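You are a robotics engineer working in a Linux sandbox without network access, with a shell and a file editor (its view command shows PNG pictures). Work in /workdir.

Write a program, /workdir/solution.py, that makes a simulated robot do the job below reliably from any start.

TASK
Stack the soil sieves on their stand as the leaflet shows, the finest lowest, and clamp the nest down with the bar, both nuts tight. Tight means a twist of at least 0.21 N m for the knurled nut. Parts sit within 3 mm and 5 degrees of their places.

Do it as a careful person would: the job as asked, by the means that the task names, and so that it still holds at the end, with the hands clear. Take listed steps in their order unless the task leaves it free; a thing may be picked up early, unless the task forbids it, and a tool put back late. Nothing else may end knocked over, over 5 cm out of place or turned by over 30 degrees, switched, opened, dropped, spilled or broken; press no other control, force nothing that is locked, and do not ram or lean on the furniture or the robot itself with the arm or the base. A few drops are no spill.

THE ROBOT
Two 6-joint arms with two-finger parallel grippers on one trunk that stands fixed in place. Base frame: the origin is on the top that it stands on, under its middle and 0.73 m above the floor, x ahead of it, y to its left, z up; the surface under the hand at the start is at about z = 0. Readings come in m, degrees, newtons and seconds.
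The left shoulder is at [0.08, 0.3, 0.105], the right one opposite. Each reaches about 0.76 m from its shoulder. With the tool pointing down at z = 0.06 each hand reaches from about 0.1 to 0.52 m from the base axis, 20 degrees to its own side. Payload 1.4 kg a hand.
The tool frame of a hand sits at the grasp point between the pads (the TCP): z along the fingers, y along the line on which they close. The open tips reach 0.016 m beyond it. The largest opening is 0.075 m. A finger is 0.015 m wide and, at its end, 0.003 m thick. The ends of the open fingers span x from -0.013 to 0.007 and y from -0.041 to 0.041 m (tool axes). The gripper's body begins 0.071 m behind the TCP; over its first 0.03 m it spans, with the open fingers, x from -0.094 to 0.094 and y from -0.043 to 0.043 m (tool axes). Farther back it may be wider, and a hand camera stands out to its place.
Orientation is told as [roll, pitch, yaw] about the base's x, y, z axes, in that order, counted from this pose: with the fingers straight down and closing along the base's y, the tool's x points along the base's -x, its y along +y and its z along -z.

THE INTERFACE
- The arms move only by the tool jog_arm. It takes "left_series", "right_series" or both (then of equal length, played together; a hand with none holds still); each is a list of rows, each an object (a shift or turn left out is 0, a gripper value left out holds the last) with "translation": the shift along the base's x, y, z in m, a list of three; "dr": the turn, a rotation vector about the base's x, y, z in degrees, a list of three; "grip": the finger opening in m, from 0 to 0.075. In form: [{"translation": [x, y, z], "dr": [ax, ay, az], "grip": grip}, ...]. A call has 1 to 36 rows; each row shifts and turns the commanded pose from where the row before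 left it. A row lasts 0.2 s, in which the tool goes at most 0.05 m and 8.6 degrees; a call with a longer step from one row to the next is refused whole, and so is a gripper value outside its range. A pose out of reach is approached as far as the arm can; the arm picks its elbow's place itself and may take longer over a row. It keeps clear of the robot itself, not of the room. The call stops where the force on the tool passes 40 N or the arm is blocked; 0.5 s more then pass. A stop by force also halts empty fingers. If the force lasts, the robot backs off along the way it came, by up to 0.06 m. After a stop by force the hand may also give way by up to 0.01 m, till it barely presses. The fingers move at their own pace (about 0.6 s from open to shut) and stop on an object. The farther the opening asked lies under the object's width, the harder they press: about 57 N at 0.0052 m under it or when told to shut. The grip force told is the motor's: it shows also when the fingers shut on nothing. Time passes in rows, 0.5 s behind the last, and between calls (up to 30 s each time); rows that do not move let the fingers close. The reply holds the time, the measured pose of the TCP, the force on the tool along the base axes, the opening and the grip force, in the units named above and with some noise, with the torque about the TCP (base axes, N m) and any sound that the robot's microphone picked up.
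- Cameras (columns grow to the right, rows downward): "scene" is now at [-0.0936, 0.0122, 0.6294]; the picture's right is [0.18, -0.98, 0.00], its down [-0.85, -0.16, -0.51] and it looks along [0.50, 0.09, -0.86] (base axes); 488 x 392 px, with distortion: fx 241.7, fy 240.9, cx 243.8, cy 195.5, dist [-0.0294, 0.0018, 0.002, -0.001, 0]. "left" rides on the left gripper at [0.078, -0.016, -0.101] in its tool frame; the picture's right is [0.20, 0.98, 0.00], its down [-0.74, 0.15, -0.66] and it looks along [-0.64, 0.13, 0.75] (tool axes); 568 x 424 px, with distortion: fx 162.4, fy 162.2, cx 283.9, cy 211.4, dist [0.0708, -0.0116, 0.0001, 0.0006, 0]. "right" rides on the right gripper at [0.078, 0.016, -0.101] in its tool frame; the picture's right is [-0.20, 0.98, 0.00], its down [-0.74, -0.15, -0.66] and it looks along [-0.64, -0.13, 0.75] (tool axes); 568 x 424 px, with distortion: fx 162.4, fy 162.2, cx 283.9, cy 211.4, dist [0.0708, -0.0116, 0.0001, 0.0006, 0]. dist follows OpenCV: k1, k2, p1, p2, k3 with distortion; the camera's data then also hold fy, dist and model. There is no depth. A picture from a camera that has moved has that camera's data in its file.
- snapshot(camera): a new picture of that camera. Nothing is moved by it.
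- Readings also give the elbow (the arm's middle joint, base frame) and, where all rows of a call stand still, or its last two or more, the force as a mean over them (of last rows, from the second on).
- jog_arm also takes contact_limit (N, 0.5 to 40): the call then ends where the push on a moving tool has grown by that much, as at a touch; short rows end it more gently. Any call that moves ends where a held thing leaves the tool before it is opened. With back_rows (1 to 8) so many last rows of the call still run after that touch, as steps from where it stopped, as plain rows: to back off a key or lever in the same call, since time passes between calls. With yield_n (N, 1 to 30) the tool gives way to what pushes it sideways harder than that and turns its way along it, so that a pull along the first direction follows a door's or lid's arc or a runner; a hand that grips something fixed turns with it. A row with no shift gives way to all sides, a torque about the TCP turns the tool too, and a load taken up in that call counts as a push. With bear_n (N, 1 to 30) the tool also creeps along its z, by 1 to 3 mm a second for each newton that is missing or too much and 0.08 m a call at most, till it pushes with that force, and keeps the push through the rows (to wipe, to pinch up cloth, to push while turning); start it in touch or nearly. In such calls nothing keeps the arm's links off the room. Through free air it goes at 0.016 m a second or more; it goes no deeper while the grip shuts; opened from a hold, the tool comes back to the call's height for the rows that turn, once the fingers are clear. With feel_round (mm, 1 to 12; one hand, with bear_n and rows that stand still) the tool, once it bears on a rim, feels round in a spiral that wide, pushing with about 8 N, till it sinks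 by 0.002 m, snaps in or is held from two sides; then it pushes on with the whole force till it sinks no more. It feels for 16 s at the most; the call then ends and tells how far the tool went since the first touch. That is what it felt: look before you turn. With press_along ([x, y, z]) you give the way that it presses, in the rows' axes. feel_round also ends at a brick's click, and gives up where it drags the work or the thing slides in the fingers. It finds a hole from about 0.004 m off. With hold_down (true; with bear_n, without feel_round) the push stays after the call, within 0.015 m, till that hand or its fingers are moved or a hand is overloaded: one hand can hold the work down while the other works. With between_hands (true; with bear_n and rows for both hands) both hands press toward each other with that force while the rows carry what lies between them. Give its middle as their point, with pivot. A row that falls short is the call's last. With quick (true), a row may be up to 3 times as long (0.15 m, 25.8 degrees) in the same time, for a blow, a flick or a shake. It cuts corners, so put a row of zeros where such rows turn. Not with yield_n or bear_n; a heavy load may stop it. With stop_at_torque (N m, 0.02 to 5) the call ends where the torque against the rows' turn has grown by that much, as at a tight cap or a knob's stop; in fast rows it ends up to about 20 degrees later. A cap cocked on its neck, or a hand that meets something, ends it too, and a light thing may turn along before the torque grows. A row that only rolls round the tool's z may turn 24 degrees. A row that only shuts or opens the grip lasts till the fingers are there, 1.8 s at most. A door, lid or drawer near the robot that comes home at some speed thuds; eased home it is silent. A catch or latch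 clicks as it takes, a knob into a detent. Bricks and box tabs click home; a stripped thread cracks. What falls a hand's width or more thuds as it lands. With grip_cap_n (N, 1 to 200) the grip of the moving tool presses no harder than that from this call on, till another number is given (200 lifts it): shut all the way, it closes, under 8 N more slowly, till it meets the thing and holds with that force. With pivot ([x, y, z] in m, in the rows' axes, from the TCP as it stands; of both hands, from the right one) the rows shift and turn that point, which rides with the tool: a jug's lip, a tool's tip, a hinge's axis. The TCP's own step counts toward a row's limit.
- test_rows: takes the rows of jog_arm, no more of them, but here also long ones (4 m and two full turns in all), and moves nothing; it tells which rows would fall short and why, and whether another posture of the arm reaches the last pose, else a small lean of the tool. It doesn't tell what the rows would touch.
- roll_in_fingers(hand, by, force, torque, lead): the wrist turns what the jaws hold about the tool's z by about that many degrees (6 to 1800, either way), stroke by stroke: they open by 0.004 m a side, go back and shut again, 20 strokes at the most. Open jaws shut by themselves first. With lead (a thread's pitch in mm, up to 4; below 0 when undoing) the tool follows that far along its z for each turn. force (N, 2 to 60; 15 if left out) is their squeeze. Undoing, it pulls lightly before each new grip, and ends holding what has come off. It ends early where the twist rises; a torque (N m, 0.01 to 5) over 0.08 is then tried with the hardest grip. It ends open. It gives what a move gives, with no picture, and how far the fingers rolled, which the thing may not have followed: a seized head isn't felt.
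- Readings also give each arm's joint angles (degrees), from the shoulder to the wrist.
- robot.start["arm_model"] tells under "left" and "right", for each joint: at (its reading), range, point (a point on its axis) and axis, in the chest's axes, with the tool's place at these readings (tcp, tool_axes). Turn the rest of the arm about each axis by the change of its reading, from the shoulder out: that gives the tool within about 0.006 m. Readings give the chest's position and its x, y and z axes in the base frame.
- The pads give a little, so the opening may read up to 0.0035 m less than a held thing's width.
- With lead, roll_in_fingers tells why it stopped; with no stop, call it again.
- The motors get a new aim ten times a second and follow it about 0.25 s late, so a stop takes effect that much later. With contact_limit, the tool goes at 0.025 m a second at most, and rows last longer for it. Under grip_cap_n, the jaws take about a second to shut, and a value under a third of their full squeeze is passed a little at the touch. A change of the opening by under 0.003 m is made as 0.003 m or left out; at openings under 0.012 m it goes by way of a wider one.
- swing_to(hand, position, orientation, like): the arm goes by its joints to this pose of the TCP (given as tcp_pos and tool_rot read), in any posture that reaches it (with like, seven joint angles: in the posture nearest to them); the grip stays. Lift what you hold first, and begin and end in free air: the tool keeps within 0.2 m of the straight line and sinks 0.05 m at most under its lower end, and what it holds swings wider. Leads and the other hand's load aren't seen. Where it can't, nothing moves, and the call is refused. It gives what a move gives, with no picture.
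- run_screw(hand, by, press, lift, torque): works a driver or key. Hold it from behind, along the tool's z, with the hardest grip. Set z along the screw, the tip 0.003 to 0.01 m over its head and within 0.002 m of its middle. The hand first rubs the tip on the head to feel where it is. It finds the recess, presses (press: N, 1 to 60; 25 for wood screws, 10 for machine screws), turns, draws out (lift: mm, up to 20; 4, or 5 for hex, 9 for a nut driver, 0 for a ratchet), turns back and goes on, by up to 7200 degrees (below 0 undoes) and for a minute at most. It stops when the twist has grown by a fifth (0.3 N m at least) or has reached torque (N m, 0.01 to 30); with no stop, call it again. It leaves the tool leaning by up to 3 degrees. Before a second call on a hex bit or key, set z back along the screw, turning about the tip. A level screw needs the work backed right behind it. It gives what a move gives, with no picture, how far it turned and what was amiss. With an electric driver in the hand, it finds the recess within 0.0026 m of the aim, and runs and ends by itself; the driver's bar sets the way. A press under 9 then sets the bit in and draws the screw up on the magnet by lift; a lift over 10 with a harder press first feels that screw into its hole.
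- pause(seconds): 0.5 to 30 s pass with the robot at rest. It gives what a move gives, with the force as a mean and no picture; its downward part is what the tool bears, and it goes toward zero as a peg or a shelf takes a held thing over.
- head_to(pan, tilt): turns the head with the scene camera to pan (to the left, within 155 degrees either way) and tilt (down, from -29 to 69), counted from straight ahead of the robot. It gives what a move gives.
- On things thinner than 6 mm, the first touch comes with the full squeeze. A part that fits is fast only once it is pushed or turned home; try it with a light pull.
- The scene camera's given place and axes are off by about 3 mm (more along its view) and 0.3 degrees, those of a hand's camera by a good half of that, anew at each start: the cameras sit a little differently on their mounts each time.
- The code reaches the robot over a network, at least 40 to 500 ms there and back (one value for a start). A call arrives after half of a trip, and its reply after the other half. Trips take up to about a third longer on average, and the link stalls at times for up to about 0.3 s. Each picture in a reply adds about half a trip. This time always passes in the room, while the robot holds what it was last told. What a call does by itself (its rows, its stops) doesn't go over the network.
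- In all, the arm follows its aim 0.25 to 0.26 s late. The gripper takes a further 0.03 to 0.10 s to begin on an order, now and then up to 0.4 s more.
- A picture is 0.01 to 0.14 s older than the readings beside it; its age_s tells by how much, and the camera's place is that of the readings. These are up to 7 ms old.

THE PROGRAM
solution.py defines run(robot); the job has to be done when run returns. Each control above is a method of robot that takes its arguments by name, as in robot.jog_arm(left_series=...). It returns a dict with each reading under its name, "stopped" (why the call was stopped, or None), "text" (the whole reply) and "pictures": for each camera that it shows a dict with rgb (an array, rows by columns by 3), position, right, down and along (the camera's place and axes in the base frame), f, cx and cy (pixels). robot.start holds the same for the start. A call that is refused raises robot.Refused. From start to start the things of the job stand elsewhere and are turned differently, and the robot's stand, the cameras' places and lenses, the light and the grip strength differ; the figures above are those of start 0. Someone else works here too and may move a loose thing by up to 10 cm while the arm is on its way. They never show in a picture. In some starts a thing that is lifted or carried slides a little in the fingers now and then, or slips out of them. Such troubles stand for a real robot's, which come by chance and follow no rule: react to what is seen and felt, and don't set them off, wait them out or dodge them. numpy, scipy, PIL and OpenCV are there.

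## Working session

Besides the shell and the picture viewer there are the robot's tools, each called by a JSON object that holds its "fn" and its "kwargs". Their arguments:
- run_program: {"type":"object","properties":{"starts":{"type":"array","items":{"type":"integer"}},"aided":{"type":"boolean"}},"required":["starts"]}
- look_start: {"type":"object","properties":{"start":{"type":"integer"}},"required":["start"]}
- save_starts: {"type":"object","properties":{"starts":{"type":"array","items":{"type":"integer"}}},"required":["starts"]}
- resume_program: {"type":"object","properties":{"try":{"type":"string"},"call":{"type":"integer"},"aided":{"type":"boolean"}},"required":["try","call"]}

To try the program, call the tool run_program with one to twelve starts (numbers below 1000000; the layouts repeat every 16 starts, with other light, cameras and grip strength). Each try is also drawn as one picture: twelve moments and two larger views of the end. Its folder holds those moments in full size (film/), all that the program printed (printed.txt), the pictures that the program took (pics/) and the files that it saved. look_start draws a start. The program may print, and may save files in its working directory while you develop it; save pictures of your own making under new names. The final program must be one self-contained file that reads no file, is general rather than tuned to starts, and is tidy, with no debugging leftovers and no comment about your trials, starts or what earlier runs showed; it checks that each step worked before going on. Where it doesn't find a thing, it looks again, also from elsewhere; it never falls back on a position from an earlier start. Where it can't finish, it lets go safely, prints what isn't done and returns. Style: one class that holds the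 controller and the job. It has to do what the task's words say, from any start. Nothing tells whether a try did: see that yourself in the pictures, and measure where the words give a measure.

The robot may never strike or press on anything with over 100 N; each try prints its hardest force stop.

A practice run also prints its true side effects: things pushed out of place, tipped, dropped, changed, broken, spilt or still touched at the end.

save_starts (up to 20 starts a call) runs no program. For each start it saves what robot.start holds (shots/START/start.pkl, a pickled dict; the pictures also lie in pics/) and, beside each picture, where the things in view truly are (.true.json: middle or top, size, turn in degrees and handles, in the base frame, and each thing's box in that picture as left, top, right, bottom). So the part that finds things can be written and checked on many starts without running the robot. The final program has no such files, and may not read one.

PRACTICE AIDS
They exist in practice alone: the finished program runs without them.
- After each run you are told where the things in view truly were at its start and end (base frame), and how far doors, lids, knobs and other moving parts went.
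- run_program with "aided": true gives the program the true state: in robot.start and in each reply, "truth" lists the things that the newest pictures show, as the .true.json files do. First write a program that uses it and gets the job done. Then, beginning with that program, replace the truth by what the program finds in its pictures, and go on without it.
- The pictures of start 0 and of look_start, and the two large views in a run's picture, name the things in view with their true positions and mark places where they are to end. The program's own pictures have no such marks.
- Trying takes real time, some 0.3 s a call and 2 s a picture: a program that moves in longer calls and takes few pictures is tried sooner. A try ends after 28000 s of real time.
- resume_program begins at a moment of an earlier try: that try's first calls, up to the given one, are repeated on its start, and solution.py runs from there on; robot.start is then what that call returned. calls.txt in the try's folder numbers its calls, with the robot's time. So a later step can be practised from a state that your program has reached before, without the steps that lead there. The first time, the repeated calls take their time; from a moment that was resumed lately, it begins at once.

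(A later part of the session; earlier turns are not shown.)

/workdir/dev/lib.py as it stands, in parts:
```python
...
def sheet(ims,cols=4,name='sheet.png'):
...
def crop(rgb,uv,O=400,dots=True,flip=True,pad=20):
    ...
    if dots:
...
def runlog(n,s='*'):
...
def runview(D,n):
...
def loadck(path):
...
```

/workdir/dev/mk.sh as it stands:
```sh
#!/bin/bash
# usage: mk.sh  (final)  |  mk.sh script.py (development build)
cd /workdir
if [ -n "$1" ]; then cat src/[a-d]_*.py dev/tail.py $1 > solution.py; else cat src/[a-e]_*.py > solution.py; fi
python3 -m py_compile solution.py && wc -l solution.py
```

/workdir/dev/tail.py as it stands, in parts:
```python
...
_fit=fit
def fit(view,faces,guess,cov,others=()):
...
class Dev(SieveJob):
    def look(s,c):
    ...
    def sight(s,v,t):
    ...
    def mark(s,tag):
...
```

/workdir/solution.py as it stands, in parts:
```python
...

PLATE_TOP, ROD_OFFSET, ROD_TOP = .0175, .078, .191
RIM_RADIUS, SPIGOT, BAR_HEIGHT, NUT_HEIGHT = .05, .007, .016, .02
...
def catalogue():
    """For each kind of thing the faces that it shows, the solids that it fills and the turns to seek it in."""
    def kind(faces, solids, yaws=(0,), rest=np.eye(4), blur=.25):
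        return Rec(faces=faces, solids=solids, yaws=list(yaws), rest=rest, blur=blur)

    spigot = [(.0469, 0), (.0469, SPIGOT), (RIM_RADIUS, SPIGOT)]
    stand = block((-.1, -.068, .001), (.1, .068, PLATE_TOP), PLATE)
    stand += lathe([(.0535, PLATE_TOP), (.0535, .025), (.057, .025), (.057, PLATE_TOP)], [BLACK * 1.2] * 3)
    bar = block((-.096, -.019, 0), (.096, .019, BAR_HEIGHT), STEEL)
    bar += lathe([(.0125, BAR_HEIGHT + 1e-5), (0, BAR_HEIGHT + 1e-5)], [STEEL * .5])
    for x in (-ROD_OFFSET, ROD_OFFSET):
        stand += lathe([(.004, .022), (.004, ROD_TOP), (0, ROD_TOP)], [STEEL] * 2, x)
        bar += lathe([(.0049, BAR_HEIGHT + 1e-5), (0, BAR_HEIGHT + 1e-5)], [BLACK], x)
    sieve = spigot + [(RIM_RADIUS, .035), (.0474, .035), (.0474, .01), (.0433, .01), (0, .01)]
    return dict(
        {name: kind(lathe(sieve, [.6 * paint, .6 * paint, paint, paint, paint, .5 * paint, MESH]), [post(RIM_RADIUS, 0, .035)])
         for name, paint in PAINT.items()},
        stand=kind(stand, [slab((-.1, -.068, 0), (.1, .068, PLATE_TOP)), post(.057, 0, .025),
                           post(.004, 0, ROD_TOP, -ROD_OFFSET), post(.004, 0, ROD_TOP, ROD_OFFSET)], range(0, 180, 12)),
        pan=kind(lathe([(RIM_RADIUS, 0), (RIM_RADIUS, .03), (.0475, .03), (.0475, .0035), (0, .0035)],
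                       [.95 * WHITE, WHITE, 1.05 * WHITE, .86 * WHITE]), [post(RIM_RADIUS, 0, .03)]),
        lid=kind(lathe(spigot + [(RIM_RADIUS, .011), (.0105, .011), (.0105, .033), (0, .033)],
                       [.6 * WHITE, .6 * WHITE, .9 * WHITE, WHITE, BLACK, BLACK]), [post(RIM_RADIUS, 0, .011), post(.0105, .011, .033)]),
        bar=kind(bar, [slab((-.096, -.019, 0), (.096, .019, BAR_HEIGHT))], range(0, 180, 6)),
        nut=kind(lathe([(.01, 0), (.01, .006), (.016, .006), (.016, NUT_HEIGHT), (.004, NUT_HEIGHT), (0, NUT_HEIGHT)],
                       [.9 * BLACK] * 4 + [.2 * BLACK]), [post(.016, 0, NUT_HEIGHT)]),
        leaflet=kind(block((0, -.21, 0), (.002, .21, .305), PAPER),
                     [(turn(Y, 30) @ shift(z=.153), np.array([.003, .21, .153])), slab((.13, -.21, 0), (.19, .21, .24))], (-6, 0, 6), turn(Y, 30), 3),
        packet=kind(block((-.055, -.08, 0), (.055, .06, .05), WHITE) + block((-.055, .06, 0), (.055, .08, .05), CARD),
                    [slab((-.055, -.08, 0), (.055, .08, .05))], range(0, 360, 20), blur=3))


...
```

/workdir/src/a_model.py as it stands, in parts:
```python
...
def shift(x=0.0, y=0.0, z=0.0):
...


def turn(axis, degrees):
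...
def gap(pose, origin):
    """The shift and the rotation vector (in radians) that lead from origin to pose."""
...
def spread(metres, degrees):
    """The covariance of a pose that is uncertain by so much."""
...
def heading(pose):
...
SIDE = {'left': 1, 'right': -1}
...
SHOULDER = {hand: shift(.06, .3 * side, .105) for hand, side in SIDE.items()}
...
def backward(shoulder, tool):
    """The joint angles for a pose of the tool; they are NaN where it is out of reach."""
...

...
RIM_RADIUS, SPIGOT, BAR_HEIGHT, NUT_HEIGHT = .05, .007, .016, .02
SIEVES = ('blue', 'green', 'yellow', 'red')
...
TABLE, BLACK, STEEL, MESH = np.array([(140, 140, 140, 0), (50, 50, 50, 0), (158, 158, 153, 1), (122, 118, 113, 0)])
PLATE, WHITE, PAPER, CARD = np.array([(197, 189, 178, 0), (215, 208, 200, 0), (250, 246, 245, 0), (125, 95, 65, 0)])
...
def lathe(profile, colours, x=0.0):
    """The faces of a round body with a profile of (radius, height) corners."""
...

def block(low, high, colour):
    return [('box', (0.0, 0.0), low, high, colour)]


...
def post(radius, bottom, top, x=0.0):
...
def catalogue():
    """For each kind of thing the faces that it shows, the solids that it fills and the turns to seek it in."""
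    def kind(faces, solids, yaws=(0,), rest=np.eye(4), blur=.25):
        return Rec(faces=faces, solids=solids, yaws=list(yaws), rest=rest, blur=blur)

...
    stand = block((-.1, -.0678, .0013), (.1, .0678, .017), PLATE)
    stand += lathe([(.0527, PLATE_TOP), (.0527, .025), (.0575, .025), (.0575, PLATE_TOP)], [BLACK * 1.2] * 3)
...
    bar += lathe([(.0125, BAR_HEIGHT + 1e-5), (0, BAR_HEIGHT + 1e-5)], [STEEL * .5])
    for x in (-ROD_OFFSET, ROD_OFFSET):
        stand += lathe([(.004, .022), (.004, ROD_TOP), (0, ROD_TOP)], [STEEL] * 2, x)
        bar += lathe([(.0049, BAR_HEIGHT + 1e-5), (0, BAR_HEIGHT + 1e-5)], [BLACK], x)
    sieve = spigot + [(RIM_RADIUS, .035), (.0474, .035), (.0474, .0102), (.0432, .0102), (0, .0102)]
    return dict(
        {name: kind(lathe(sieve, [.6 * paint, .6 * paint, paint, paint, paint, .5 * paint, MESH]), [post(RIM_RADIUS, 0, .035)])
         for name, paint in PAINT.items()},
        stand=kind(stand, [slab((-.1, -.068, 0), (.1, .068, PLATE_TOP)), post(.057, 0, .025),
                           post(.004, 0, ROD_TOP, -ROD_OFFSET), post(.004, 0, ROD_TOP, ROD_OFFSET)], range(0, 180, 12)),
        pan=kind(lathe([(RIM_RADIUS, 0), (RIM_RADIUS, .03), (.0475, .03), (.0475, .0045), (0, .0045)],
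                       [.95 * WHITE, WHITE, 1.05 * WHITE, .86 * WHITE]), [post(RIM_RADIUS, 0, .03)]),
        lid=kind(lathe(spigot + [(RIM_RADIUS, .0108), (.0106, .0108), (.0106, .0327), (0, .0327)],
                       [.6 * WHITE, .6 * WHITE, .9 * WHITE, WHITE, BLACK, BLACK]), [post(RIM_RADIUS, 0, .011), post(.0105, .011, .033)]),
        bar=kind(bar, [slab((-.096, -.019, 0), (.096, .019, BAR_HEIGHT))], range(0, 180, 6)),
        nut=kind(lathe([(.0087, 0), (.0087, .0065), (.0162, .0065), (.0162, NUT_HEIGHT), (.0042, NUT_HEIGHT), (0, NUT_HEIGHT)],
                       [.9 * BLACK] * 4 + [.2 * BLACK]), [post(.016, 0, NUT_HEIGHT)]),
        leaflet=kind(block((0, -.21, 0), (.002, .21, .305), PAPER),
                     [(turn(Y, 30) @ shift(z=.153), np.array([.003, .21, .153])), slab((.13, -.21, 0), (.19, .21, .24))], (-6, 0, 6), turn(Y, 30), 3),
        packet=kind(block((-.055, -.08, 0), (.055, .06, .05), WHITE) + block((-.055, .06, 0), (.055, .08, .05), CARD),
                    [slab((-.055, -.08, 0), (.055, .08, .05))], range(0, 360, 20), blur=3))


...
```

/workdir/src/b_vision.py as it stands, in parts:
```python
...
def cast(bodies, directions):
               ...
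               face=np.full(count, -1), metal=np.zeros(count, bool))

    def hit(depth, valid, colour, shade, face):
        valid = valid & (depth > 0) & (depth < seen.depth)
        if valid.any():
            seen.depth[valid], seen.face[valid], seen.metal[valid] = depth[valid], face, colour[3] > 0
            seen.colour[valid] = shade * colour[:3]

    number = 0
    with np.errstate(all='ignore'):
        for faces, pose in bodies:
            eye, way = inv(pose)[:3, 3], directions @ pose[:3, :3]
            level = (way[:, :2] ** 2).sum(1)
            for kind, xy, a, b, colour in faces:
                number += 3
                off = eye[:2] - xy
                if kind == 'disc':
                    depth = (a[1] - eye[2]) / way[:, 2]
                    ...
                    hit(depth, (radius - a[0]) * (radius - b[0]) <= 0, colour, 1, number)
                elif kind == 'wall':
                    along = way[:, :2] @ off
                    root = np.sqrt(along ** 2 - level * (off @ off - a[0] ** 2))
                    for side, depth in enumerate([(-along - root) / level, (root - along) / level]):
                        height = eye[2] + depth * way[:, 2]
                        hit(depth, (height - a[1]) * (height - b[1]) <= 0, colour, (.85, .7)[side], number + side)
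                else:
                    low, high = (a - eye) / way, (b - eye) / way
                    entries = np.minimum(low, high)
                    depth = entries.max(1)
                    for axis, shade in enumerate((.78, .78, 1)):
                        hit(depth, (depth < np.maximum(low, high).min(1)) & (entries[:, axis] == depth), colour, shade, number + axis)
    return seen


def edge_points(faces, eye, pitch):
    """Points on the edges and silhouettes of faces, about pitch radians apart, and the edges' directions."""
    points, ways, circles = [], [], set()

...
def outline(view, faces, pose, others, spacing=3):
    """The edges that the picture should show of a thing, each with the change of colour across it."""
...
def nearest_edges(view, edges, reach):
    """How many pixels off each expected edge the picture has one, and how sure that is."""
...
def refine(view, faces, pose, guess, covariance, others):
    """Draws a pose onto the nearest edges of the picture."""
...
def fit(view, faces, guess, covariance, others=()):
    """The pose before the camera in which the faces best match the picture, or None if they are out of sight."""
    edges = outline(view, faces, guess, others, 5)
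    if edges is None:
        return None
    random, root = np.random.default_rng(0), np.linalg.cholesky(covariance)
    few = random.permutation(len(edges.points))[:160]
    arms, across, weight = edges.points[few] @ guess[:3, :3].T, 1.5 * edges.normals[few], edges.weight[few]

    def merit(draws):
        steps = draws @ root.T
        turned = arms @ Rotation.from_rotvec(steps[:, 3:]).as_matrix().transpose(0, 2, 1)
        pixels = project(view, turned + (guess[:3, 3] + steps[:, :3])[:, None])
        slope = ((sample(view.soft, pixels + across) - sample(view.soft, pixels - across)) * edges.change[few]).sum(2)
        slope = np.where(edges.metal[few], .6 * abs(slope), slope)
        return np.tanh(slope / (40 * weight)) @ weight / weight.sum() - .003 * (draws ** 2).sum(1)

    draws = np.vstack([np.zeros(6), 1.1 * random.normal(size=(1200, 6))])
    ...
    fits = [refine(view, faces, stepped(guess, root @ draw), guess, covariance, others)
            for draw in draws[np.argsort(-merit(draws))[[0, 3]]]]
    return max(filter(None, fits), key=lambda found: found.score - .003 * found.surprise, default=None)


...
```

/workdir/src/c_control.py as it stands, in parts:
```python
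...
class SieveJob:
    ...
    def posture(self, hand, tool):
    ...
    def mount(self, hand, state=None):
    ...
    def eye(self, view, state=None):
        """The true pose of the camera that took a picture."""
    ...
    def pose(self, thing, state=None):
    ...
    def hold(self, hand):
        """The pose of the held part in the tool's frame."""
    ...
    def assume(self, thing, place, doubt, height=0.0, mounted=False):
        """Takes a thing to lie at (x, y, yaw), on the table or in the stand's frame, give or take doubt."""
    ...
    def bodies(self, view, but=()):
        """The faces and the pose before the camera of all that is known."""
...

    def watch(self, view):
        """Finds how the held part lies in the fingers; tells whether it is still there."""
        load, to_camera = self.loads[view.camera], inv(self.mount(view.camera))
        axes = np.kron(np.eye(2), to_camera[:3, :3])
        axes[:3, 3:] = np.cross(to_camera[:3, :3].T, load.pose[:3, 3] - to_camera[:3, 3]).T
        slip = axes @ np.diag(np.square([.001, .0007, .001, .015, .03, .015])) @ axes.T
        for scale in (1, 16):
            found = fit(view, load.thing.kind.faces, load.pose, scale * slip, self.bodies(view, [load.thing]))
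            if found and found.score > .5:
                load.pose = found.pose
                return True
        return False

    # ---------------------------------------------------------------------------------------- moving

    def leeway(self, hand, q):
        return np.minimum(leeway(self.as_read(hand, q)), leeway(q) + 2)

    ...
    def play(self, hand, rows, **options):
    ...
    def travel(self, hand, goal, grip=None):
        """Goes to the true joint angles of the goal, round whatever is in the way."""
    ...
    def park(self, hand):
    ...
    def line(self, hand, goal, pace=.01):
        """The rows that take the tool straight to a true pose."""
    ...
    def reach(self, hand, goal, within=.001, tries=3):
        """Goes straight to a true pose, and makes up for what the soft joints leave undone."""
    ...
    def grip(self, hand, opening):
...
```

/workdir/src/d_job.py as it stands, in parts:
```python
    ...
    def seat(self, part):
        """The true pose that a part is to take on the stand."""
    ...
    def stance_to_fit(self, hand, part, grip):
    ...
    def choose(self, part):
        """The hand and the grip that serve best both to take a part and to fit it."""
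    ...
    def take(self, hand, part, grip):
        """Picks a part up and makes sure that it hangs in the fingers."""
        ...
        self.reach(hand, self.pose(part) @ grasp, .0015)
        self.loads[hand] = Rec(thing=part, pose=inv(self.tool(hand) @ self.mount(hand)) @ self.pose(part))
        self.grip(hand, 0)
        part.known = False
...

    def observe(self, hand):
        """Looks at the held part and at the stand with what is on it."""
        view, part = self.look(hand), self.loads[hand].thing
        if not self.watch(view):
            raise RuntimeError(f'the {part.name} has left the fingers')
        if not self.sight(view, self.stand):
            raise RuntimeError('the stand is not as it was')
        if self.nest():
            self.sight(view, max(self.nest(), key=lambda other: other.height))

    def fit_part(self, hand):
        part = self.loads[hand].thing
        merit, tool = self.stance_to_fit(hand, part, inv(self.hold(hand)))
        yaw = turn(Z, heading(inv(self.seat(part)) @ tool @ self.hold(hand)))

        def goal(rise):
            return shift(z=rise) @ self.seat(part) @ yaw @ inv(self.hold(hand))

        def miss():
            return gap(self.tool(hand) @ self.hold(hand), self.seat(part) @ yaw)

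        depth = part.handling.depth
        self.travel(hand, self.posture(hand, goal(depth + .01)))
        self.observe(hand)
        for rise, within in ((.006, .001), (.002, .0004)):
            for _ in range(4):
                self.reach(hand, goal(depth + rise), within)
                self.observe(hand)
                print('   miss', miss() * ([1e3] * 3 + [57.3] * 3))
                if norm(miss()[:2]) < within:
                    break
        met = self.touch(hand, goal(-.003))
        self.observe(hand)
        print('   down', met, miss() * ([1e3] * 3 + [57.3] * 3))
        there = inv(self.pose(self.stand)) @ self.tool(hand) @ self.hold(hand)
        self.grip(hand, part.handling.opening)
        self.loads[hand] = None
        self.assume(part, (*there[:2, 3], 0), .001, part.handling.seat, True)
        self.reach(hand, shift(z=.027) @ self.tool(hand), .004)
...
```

```bash
cd /workdir; python3 - <<'E'
import re
s=open('src/a_model.py').read()
s=s.replace("PLATE_TOP, ROD_OFFSET, ROD_TOP = .0175, .078, .191","PLATE_TOP, ROD_OFFSET, ROD_TOP = .018, .078, .191")
s=s.replace("spigot = [(.0469, 0), (.0469, SPIGOT), (RIM_RADIUS, SPIGOT)]","spigot = [(.0443, 0), (.0443, SPIGOT), (RIM_RADIUS, SPIGOT)]")
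s=s.replace("block((-.1, -.068, .001), (.1, .068, PLATE_TOP), PLATE)","block((-.1, -.0678, .0013), (.1, .0678, .017), PLATE)")
s=s.replace("[(.0535, PLATE_TOP), (.0535, .025), (.057, .025), (.057, PLATE_TOP)]","[(.0527, PLATE_TOP), (.0527, .025), (.0575, .025), (.0575, PLATE_TOP)]")
s=s.replace("bar = block((-.096, -.019, 0), (.096, .019, BAR_HEIGHT), STEEL)","bar = block((-.096, -.019, .0004), (.096, .019, .0156), STEEL)")
s=s.replace("(.0474, .01), (.0433, .01), (0, .01)]","(.0474, .0102), (.0432, .0102), (0, .0102)]")
s=s.replace("(.0475, .0035), (0, .0035)]","(.0475, .0045), (0, .0045)]")
s=s.replace("[(RIM_RADIUS, .011), (.0105, .011), (.0105, .033), (0, .033)]","[(RIM_RADIUS, .0108), (.0106, .0108), (.0106, .0327), (0, .0327)]")
s=s.replace("[(.01, 0), (.01, .006), (.016, .006), (.016, NUT_HEIGHT), (.004, NUT_HEIGHT), (0, NUT_HEIGHT)]","[(.0087, 0), (.0087, .0065), (.0162, .0065), (.0162, NUT_HEIGHT), (.0042, NUT_HEIGHT), (0, NUT_HEIGHT)]")
open('src/a_model.py','w').write(s)
E
cat > dev/rewatch.py <<'E'
# re-run watch on the pictures of a run with the current model
exec(open('/workdir/dev/lib.py').read())
D=runlog(int(sys.argv[1]));j=loadck(sys.argv[2]);ims=[]
anchor=None
for F in D.fits:
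    if not F.get('name','').startswith('watch'): continue
    name=F['name'].split(' ',1)[1];v=runview(D,F['n']);t=j.things[name];M=j.mount(v.camera)
    if anchor is None or anchor[0]!=name: anchor=(name,F['guess'])
    f=fit(v,t.kind.faces,anchor[1],spread(.002,2))
    H=M@f.pose;print(F['n'],name,'sc %.2f'%f.score,(H[:3,3]*1e3).round(1),H[:3,2].round(3),(np.sqrt(np.diag(inv(f.information+inv(spread(.01,100)))))*([1e3]*3+[57.3]*3)).round(2))
    if str(F['n']) in sys.argv[3:]: e=outline(v,t.kind.faces,f.pose,[]);ims.append(crop(v.rgb,e.pixels,700,False));ims.append(crop(v.rgb,e.pixels,700))
if ims: sheet(ims,2)
E
OMP_NUM_THREADS=1 python3 dev/rewatch.py 13 runs/013_start6/ck_68.pkl 68 94
```

```text
68 blue sc 0.69 [10.4 48.9 29.1] [-0.47  -0.01  -0.883] [ 0.25  0.08  0.3  10.08 88.84 35.22]
70 blue sc 0.61 [10.2 48.7 29. ] [-0.47  -0.011 -0.883] [ 0.26  0.08  0.4   9.27 81.42 32.37]
72 blue sc 0.60 [10.2 48.7 29. ] [-0.469 -0.01  -0.883] [ 0.26  0.08  0.35  9.82 87.24 34.74]
76 blue sc 0.61 [10.2 48.9 29.1] [-0.468 -0.01  -0.884] [ 0.27  0.08  0.43  8.79 78.46 31.35]
77 blue sc 0.61 [10.2 48.9 29.1] [-0.468 -0.01  -0.884] [ 0.28  0.08  0.41  8.9  79.36 31.64]
78 blue sc 0.59 [10.3 48.8 28.9] [-0.468 -0.008 -0.884] [ 0.28  0.08  0.45  8.34 75.34 30.04]
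82 blue sc 0.59 [10.1 49.  29.2] [-0.468 -0.01  -0.884] [ 0.29  0.09  0.38  9.6  85.28 34.05]
86 blue sc 0.53 [11.9 46.4 26.8] [-0.473 -0.009 -0.881] [ 0.29  0.1   0.44  6.71 57.73 22.72]
90 blue sc 0.53 [12.  46.1 26.6] [-0.474 -0.01  -0.88 ] [ 0.3   0.11  0.44  9.03 77.03 30.17]
94 blue sc 0.58 [10.1 49.2 29.1] [-0.468 -0.013 -0.884] [ 0.3   0.08  0.39 10.36 89.8  35.93]
96 blue sc 0.58 [10.1 49.5 28.8] [-0.47  -0.021 -0.882] [ 0.3   0.08  0.37 11.19 89.51 35.75]
111 green sc 0.74 [ 13.2 -49.5  26.8] [-0.532  0.015 -0.847] [ 0.24  0.07  0.27 12.21 93.44 29.63]
113 green sc 0.57 [ 12.9 -50.1  26.8] [-0.533  0.021 -0.846] [ 0.35  0.08  0.4  11.58 83.96 26.8 ]
115 green sc 0.53 [ 14.7 -47.5  24.9] [-0.532  0.031 -0.846] [ 0.35  0.08  0.42 12.93 87.46 27.84]
119 green sc 0.55 [ 16.5 -44.7  22.6] [-0.533  0.046 -0.845] [ 0.32  0.09  0.37  9.   56.81 18.06]
121 green sc 0.56 [ 14.8 -46.9  23.9] [-0.534  0.04  -0.845] [ 0.35  0.09  0.38 12.67 80.04 25.43]
```

```bash
cd /workdir; OMP_NUM_THREADS=1 python3 dev/rewatch.py 13 runs/013_start6/ck_68.pkl 90 119 >/dev/null
```

```text
(no output)
```

View /workdir/dev/sheet.png

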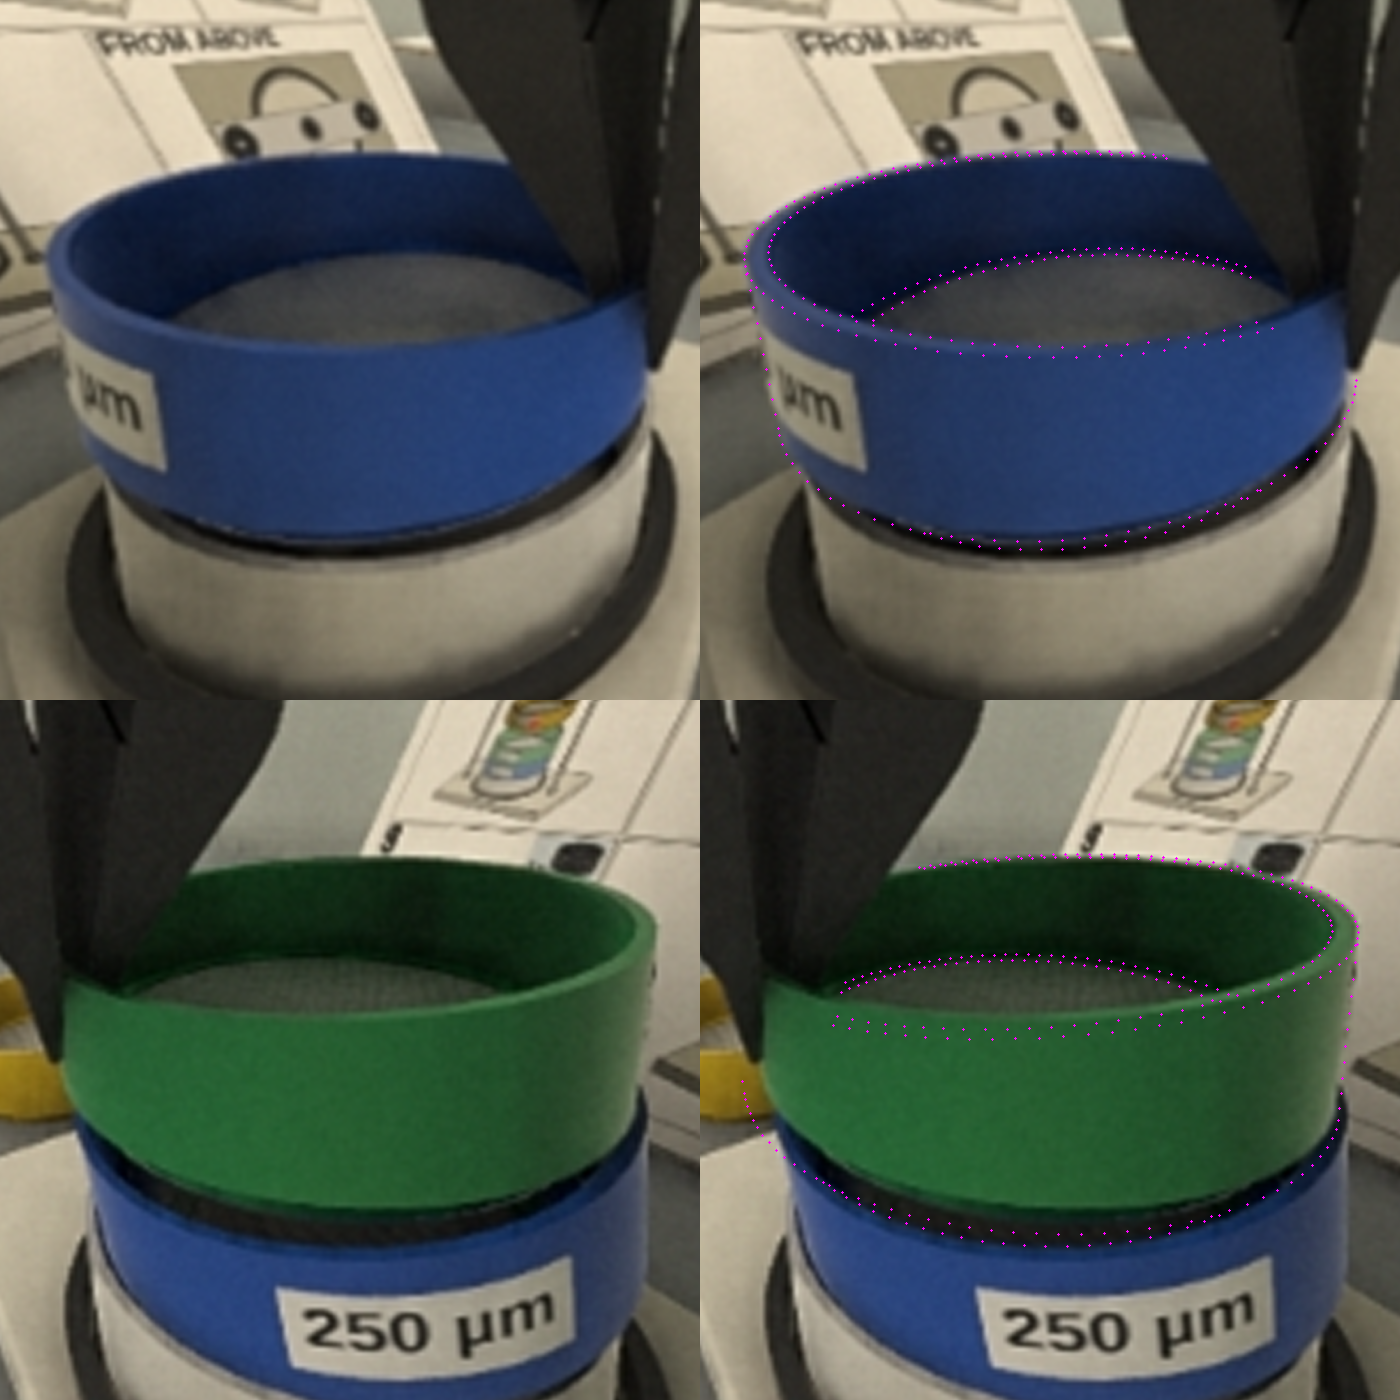

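```bash
cd /workdir; python3 - <<'E'
s=open('src/c_control.py').read()
a=s.index("    def watch(self, view):");b=s.index("    # ---------------------------------------------------------------------------------------- moving")
s=s[:a]+'''    def watch(self, view):
        """Finds how the held part lies in the fingers; tells whether it is still there. Once it has been seen
        there, it can only slide and swing between the pads."""
        load, to_camera = self.loads[view.camera], inv(self.mount(view.camera))
        axes = np.kron(np.eye(2), to_camera[:3, :3])
        axes[:3, 3:] = np.cross(to_camera[:3, :3].T, load.pose[:3, 3] - to_camera[:3, 3]).T
        across, skew = (.0001, .002) if load.seen else (.0012, .02)
        for slide, swing in ((.001, .02), (.004, .12)):
            slip = axes @ np.diag(np.square([slide, across, slide, skew, swing, skew])) @ axes.T
            found = fit(view, load.thing.kind.faces, load.pose, slip, self.bodies(view, [load.thing]))
            if found and found.score > .45 and found.surprise < 16:
                if found.surprise > 1 or not load.seen:
                    load.pose, load.seen = found.pose, True
                return True
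        return False

'''+s[b:]
open('src/c_control.py','w').write(s)
s=open('src/d_job.py').read()
s=s.replace("@ self.pose(part))\n        self.grip(hand, 0)","@ self.pose(part), seen=False)\n        self.grip(hand, 0)")
open('src/d_job.py','w').write(s)
E
cat > dev/rewatch.py <<'E'
# re-run watch on the pictures of a run with the current model
exec(open('/workdir/dev/lib.py').read())
D=runlog(int(sys.argv[1]));j=loadck(sys.argv[2]);ims=[]
cur=None;_fit=fit
def fit(*a):
    global f
    f=_fit(*a);return f
for F in D.fits:
    if not F.get('name','').startswith('watch'): continue
    name=F['name'].split(' ',1)[1];v=runview(D,F['n']);t=j.things[name];M=j.mount(v.camera)
    if cur!=name: cur=name;j.loads={h:None for h in SIDE};j.loads[v.camera]=Rec(thing=t,pose=F['guess'],seen=False);t.known=False
    v.q=backward(SHOULDER[v.camera],v.pose@inv(j.mounts[v.camera]));j.now=v.o['last']
    r=j.watch(v)
    H=M@f.pose;print(F['n'],name,r,'sc %.2f su %.1f'%(f.score,f.surprise),(H[:3,3]*1e3).round(1),H[:3,2].round(3))
    if str(F['n']) in sys.argv[3:]: e=outline(v,t.kind.faces,f.pose,[]);ims.append(crop(v.rgb,e.pixels,700,False));ims.append(crop(v.rgb,e.pixels,700))
if ims: sheet(ims,2)
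E
OMP_NUM_THREADS=1 python3 dev/rewatch.py 13 runs/013_start6/ck_68.pkl
```

```text
68 blue True sc 0.69 su 2.1 [10.4 49.1 29.2] [-0.47  -0.011 -0.882]
70 blue True sc 0.59 su 0.1 [10.1 49.1 29.3] [-0.469 -0.011 -0.883]
72 blue True sc 0.58 su 0.1 [10.2 49.1 29.3] [-0.469 -0.011 -0.883]
76 blue True sc 0.60 su 0.1 [10.1 49.1 29.3] [-0.468 -0.011 -0.883]
77 blue True sc 0.60 su 0.1 [10.2 49.1 29.2] [-0.469 -0.011 -0.883]
78 blue True sc 0.58 su 0.1 [10.2 49.1 29.2] [-0.469 -0.011 -0.883]
82 blue True sc 0.57 su 0.1 [10.1 49.1 29.3] [-0.468 -0.011 -0.883]
86 blue True sc 0.57 su 0.0 [10.3 49.1 29.2] [-0.469 -0.011 -0.883]
90 blue True sc 0.57 su 0.1 [10.3 49.1 29.2] [-0.469 -0.011 -0.883]
94 blue True sc 0.58 su 0.1 [10.2 49.1 29.1] [-0.468 -0.012 -0.884]
96 blue True sc 0.56 su 1.6 [10.1 49.2 28.5] [-0.469 -0.014 -0.883]
111 green True sc 0.75 su 4.7 [ 13.2 -49.6  26.8] [-0.533  0.017 -0.846]
113 green True sc 0.59 su 0.2 [ 13.1 -49.6  26.4] [-0.534  0.017 -0.846]
115 green True sc 0.57 su 0.2 [ 13.2 -49.6  26.4] [-0.533  0.017 -0.846]
119 green True sc 0.56 su 0.8 [ 13.  -49.6  26.1] [-0.532  0.018 -0.847]
121 green True sc 0.55 su 2.3 [ 12.7 -49.6  25.8] [-0.532  0.019 -0.846]
```

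```bash
cd /workdir; python3 - <<'E'
s=open('src/d_job.py').read()
a=s.index("    def observe(self, hand):")
s=s[:a]+'''    def observe(self, hand):
        """Looks at the held part and at the stand with what is on it."""
        view, part = self.look(hand), self.loads[hand].thing
        if not self.watch(view):
            raise RuntimeError(f'the {part.name} has left the fingers')
        if not self.sight(view, self.stand):
            print('the stand is not as it was')

    def fit_part(self, hand):
        part = self.loads[hand].thing
        merit, tool = self.stance_to_fit(hand, part, inv(self.hold(hand)))
        yaw = turn(Z, heading(inv(self.seat(part)) @ tool @ self.hold(hand)))

        def goal(rise):
            return shift(z=rise) @ self.seat(part) @ yaw @ inv(self.hold(hand))

        def miss():
            return gap(self.tool(hand) @ self.hold(hand), self.seat(part) @ yaw)

        depth = part.handling.depth
        self.travel(hand, self.posture(hand, goal(depth + .01)))
        self.observe(hand)
        for rise, within in ((depth + .004, .0012), (.001, .001)):
            for _ in range(4):
                self.play(hand, self.line(hand, goal(rise), .002) + [{}])
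                self.observe(hand)
                print('   miss', miss() * ([1e3] * 3 + [57.3] * 3))
                if norm(miss()[:2]) < within and miss()[2] < rise + .0015:
                    break
        there = inv(self.pose(self.stand)) @ self.tool(hand) @ self.hold(hand)
        self.grip(hand, part.handling.opening)
        self.loads[hand] = None
        self.assume(part, (*there[:2, 3], 0), .001, part.handling.seat, True)
        self.reach(hand, shift(z=.027) @ self.tool(hand), .004)
        view = self.look(hand)
        self.sight(view, self.stand)
        self.sight(view, part)
'''
open('src/d_job.py','w').write(s)
E
cat > dev/s1.py <<'E'
def script(j,p):
    j.load('/workdir/runs/012_start6/ck_58.pkl');j.things['pan'].height=.018
    for n in (*SIEVES,'lid'):
        t=j.things[n]
        for h in SIDE: j.park(h)
        m,h,g=j.choose(t);j.take(h,t,g);j.fit_part(h);j.mark(n)
E
dev/mk.sh dev/s1.py
```

```text
1111 solution.py
```

{"fn": "resume_program", "kwargs": {"try": "012_start6", "call": 58, "aided": true}}

```text
start 6: the program ran to its end; ended at 136 s after 15 calls; force stops 0; side effects: sn blue is still touched; picture: runs/017_start6/film.png
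truly, at the start (base frame, m): sieve stand middle [0.39, -0.018, 0.096], turned 90.0 degrees; sieve pan middle [0.437, -0.53, 0.015], turned -44.0 degrees; blue sieve middle [0.219, 0.348, 0.018], turned -92.0 degrees; green sieve middle [0.228, -0.372, 0.018], turned 120.0 degrees; yellow sieve middle [0.391, 0.159, 0.018], turned -87.0 degrees; red sieve middle [0.273, -0.199, 0.018], turned -73.0 degrees; sieve lid middle [0.251, 0.214, 0.017], turned -168.0 degrees; clamp bar middle [0.47, 0.364, 0.008], turned 87.0 degrees; knurled nut middle [0.499, -0.35, 0.01], turned -76.0 degrees; knurled nut middle [0.434, -0.36, 0.01], turned 94.0 degrees; sieve leaflet middle [0.624, -0.056, 0.133], turned -90.0 degrees; soil bag packet middle [0.64, -0.5, 0.025], turned -86.0 degrees
truly, at the end (base frame, m): sieve stand middle [0.39, -0.018, 0.096], turned 90.0 degrees; sieve pan middle [0.39, -0.017, 0.033], turned 53.0 degrees; blue sieve middle [0.39, -0.016, 0.067], turned 155.0 degrees; green sieve middle [0.228, -0.372, 0.018], turned 120.0 degrees; yellow sieve middle [0.391, 0.159, 0.018], turned -87.0 degrees; red sieve middle [0.273, -0.199, 0.018], turned -73.0 degrees; sieve lid middle [0.251, 0.214, 0.017], turned -168.0 degrees; clamp bar middle [0.47, 0.364, 0.008], turned 87.0 degrees; knurled nut middle [0.499, -0.35, 0.01], turned -76.0 degrees; knurled nut middle [0.434, -0.36, 0.01], turned 94.0 degrees; sieve leaflet middle [0.624, -0.056, 0.133], turned -90.0 degrees
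Traceback (most recent call last):
  File "solution.py", line 1101, in run
    try: script(j,p)
         ~~~~~~^^^^^
  File "solution.py", line 1111, in script
    m,h,g=j.choose(t);j.take(h,t,g);j.fit_part(h);j.mark(n)
                                    ~~~~~~~~~~^^^
  File "solution.py", line 1037, in fit_part
    self.observe(hand)
    ~~~~~~~~~~~~^^^^^^
  File "solution.py", line 1016, in observe
    raise RuntimeError(f'the {part.name} has left the fingers')
RuntimeError: the blue has left the fingers

real 25 s, 73 calls
```

```bash
cd /workdir; head -30 runs/017_start6/out.txt | cut -c1-200; OMP_NUM_THREADS=1 python3 dev/show.py 17 71 73 -b -s600
```

```text
  route right 5 0.3s room 0.007
  #59 jog_ r 21 t113.3 [0.2886, -0.3091, 0.4674] F [0.7, 0.6, -1.3] T [0.0, 0.02, 0.02] w 0.026 0.1   
CHOOSE blue 1.95 left tilt 28 [-0.005  -0.0488  0.031 ] 1.2s
  route left 3 0.2s room 0.022
  #60 jog_ l 13 t118.0 [0.24, 0.3073, 0.0686] F [1.8, -0.5, 1.4] T [-0.02, 0.06, -0.01] w 0.0258 0.1   
  @61 l sight blue True sc 0.65 ev 258 su 2.1 d [ 0.2  1.1 -2.6 -0.3  0.2  0.3] [0.2167 0.3462 0.    ]
  @61 l sight lid True sc 0.81 ev 122 su 2.4 d [-1.1 -1.1 -0.  -0.5 -0.1 -0.1] [0.2482 0.2122 0.    ]
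  #62 jog_ l 2 t119.6 [0.2399, 0.3051, 0.0562] F [0.0, 0.8, 2.0] T [-0.01, 0.09, -0.01] w 0.0258 0.2   
  @63 l sight blue True sc 0.64 ev 260 su 0.5 d [-0.2  0.2 -0.5  0.1  0.1  0.2] [0.2168 0.3469 0.    ]
  #64 jog_ l 14 t123.3 [0.2399, 0.3046, 0.0312] F [0.4, -1.0, 1.1] T [0.01, 0.04, -0.03] w 0.0258 0.0   {'contact_limit': 6}
  @65 l sight blue True sc 0.66 ev 239 su 1.5 d [ 0.7  0.6 -0.1  0.2  0.1  0.2] [0.2168 0.3469 0.    ]
  #66 jog_ l 1 t124.4 [0.2397, 0.3047, 0.0298] F [0.4, 1.5, 0.9] T [-0.02, 0.04, -0.02] w 0.0258 0.0   
  #67 jog_ l 1 t125.4 [0.2394, 0.306, 0.0299] F [1.0, -1.4, 1.1] T [-0.04, 0.03, 0.0] w 0.003 54.3   
  #68 jog_ l 4 t126.8 [0.241, 0.3046, 0.0578] F [-1.1, 1.9, -3.2] T [-0.01, -0.05, -0.03] w 0.003 54.3   
  @69 l watch blue True sc 0.69 ev 224 su 2.2 d [-0.2  0.2 -1.8  0.1  1.   0.6] [10.5 49.  28.7] lean 0.6
  route left 5 0.6s room 0.010
  #70 jog_ l 24 t133.3 [0.3413, -0.0156, 0.0892] F [-4.5, 1.7, -0.5] T [0.03, 0.03, 0.04] w 0.003 54.0   
  @71 l watch blue True sc 0.61 ev 224 su 0.1 d [-0.   0.2  0.  -0.1 -0.  -0. ] [10.5 49.  28.7] lean 0.3
  @71 l sight stand True sc 0.58 ev 372 su 2.1 d [ 0.9  0.8 -0.8  0.1 -0.3 -0.1] [ 0.388  -0.0196 89.9196]
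  #72 jog_ l 5 t135.4 [0.3449, -0.0159, 0.0798] F [2.5, -3.1, -0.1] T [0.01, 0.05, 0.05] w 0.003 54.1   
  @73 l watch blue False sc 0.45 ev 233 su 2.1 d [ 0.5 -0.3 -3.7 -0.2 -0.1 -0.1] [10.2 48.9 29.1] lean 0.2
Traceback (most recent call last):
  File "solution.py", line 1101, in run
    try: script(j,p)
         ~~~~~~^^^^^
  File "solution.py", line 1111, in script
    m,h,g=j.choose(t);j.take(h,t,g);j.fit_part(h);j.mark(n)
                                    ~~~~~~~~~~^^^
  File "solution.py", line 1037, in fit_part
    self.observe(hand)
```

View /workdir/dev/sheet.png

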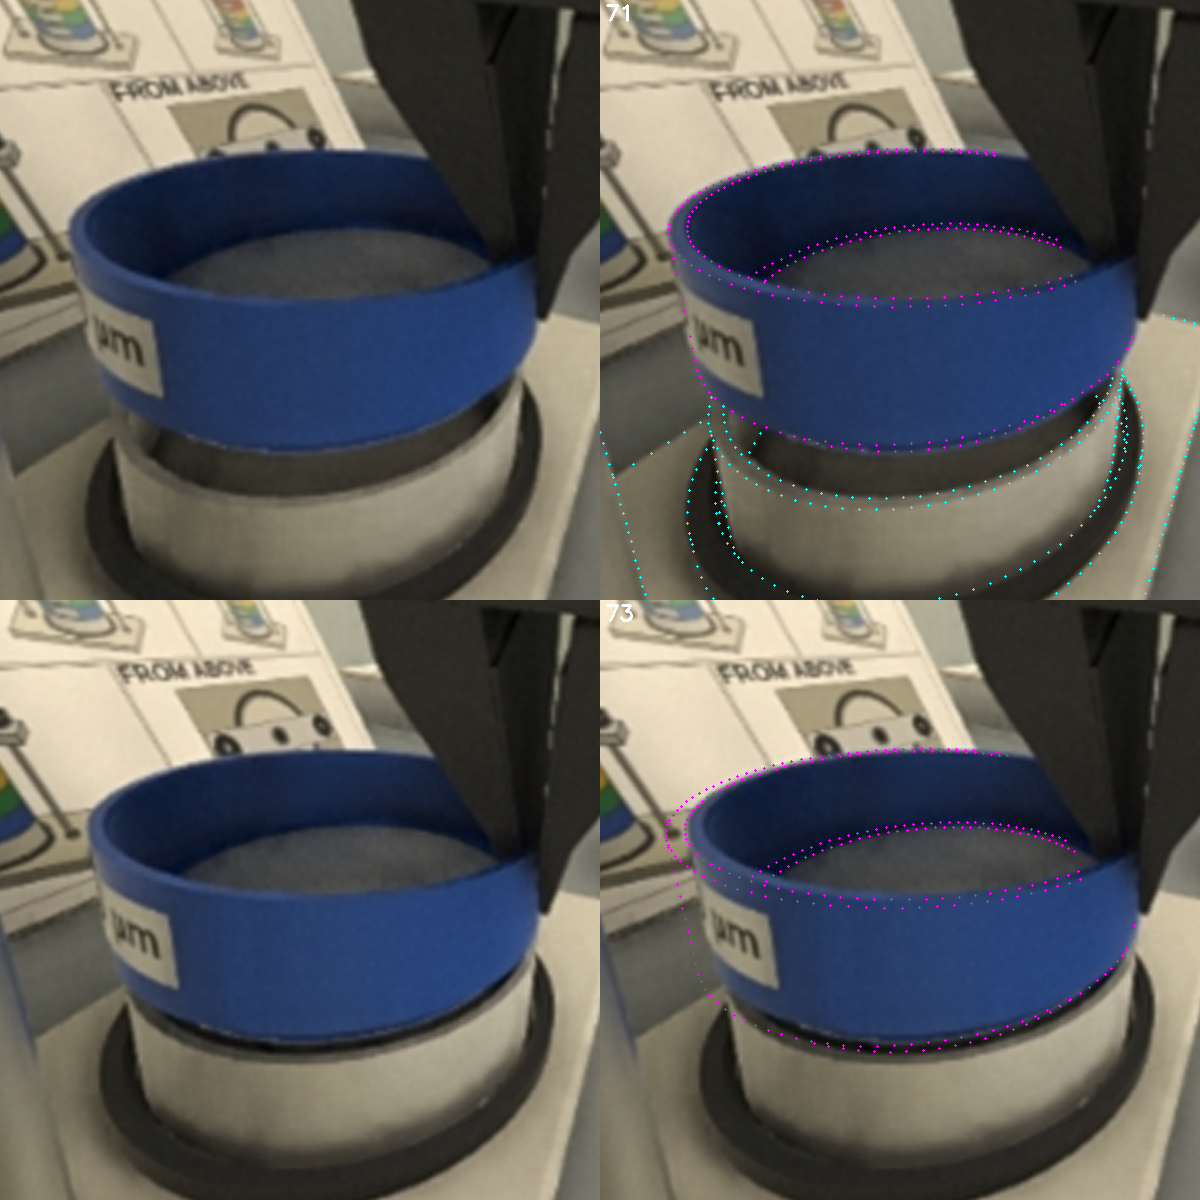

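```bash
cd /workdir; cat > dev/t.py <<'E'
exec(open('/workdir/dev/lib.py').read())
D=runlog(17);j=loadck('runs/013_start6/ck_68.pkl');ims=[]
for F in D.fits:
    if F['n']==73:
        print(F.get('name'),F['f']['score'],F['f']['surprise'],gap(F['f']['pose'],F['guess'])*1e3)
        v=runview(D,73);t=j.things['blue'];v.q=backward(SHOULDER[v.camera],v.pose@inv(j.mounts[v.camera]));j.now=v.o['last']
        oth=j.bodies(v,[t]);f=refine(v,t.kind.faces,F['guess'],F['guess'],F['cov'],oth);print(f.score,f.surprise)
        e=outline(v,t.kind.faces,f.pose,oth);off,sure=nearest_edges(v,e,1.5)
        im=crop(v.rgb,e.pixels,1000,False);uv=e.pixels;c=(uv.min(0)+uv.max(0))/2;S=(uv.max(0)-uv.min(0)).max()+20;k=-1000/S
        for a,o,s,n,w in zip(uv,off,sure,e.normals,e.weight):
            P=lambda a:tuple(np.round(500+k*(a-c)).astype(int).tolist())
            cv2.circle(im,P(a),int(1+3*w),(int(255*(1-s)),int(255*s),0),-1);cv2.line(im,P(a),P(a+o*n),(255,255,255))
        ims=[im]
sheet(ims,1)
E
OMP_NUM_THREADS=1 python3 dev/t.py
```

```text
None 0.44303617332337236 3.275872643055025 [  0.1368  -0.3941  -0.7566 -18.9131  -2.5951  -2.3261]
0.5640660340936957 0.11498154142073473
watch blue 0.4460804485597962 2.123067290490055 [ 0.4512 -0.3029 -3.6923 -2.7992 -1.2037 -2.1748]
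0.5654400101429955 0.09967034874735284
```

View /workdir/dev/sheet.png

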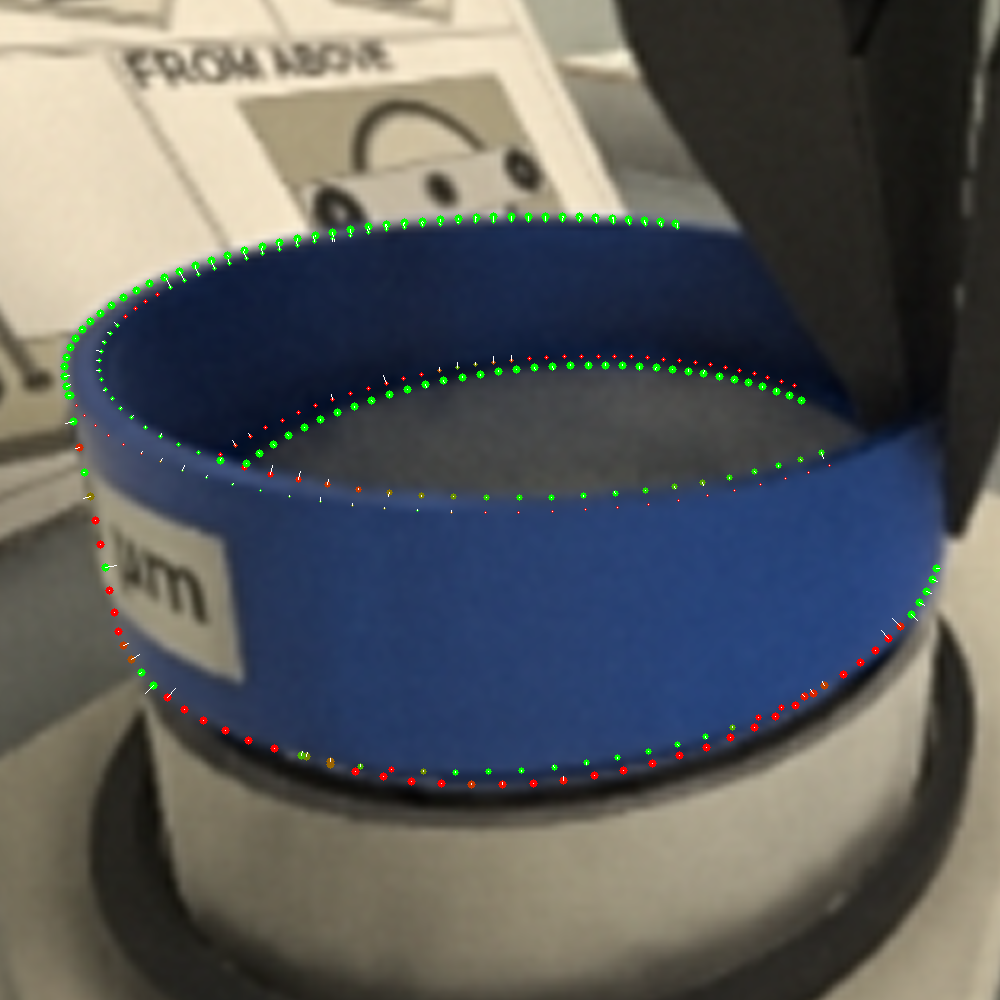

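```bash
cd /workdir; python3 - <<'E'
s=open('src/a_model.py').read()
s=s.replace('''def block(low, high, colour):''','''def shelter(radius, height):
    """The space under a round body, which lies in its shadow."""
    return [('shadow', (0.0, 0.0), (radius, height), (0, height), None)]


def block(low, high, colour):''')
s=s.replace('''        {name: kind(lathe(sieve, [.6 * paint, .6 * paint, paint, paint, paint, .5 * paint, MESH]), [post(RIM_RADIUS, 0, .035)])
''','''        {name: kind(lathe(sieve, [paint, paint, paint, .85 * paint, .6 * paint, .42 * paint, MESH]) + shelter(.0499, SPIGOT),
                    [post(RIM_RADIUS, 0, .035)])
''')
s=s.replace('''[.6 * WHITE, .6 * WHITE, .9 * WHITE, WHITE, BLACK, BLACK]), [post''','''[WHITE, WHITE, .9 * WHITE, WHITE, BLACK, BLACK]) + shelter(.0499, SPIGOT), [post''')
open('src/a_model.py','w').write(s)
s=open('src/b_vision.py').read()
s=s.replace('''    number = 0
''','''    number, shadows = 0, []
''')
s=s.replace('''                else:
                    low, high = (a - eye)''','''                elif kind == 'shadow':
                    shadows.append((eye - (*xy, a[1]), way, a[0]))
                else:
                    low, high = (a - eye)''')
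s=s.replace('''colour, shade, number + axis)
    return seen''','''colour, shade, number + axis)
    shaded = np.zeros(count, bool)
    for eye, way, radius in shadows:
        x, y, z = (eye + seen.depth[:, None] * way).T
        shaded |= (np.hypot(x, y) < radius) & (z < 1e-4) & (z > -.06)
    seen.colour[shaded] *= .35
    return seen''')
s=s.replace('''            continue
        for radius, height in (a, b):
            if radius > 0 and''','''            continue
        for radius, height in (a, b):
            if kind != 'shadow' and radius > 0 and''')
s=s.replace("for draw in draws[np.argsort(-merit(draws))[[0, 3]]]]","for draw in (np.zeros(6), *draws[np.argsort(-merit(draws))[[0, 3]]])]")
open('src/b_vision.py','w').write(s)
E
OMP_NUM_THREADS=1 python3 dev/rewatch.py 13 runs/013_start6/ck_68.pkl; OMP_NUM_THREADS=1 python3 dev/rewatch.py 17 runs/013_start6/ck_68.pkl; dev/mk.sh dev/s1.py
```

```text
68 blue True sc 0.75 su 2.1 [10.4 49.2 29.2] [-0.47  -0.012 -0.882]
70 blue True sc 0.67 su 0.1 [10.2 49.2 29.2] [-0.469 -0.012 -0.883]
72 blue True sc 0.66 su 0.1 [10.3 49.2 29.2] [-0.468 -0.012 -0.884]
76 blue True sc 0.68 su 0.1 [10.2 49.2 29.2] [-0.468 -0.012 -0.884]
77 blue True sc 0.68 su 0.1 [10.2 49.2 29.2] [-0.467 -0.012 -0.884]
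78 blue True sc 0.66 su 0.1 [10.3 49.2 29.2] [-0.468 -0.012 -0.883]
82 blue True sc 0.66 su 0.1 [10.3 49.2 29.2] [-0.468 -0.012 -0.884]
86 blue True sc 0.66 su 0.1 [10.3 49.2 29.2] [-0.468 -0.012 -0.884]
90 blue True sc 0.68 su 0.2 [10.3 49.2 29.2] [-0.468 -0.012 -0.884]
94 blue True sc 0.68 su 0.1 [10.2 49.2 29.1] [-0.467 -0.013 -0.884]
96 blue True sc 0.66 su 1.9 [10.2 49.3 28.5] [-0.468 -0.015 -0.883]
111 green True sc 0.81 su 4.8 [ 13.2 -49.5  26.7] [-0.533  0.017 -0.846]
113 green True sc 0.61 su 0.1 [ 13.2 -49.6  26.4] [-0.533  0.018 -0.846]
115 green True sc 0.62 su 0.3 [ 13.2 -49.6  26.3] [-0.533  0.018 -0.846]
119 green True sc 0.62 su 1.2 [ 13.1 -49.6  26.1] [-0.532  0.019 -0.847]
121 green True sc 0.61 su 1.2 [ 12.9 -49.6  25.8] [-0.533  0.021 -0.846]
69 blue True sc 0.74 su 2.2 [10.4 49.1 28.9] [-0.471 -0.01  -0.882]
71 blue True sc 0.69 su 0.2 [10.3 49.  28.7] [-0.47  -0.01  -0.883]
73 blue True sc 0.66 su 0.3 [10.3 49.  28.7] [-0.47  -0.01  -0.883]
1124 solution.py
```

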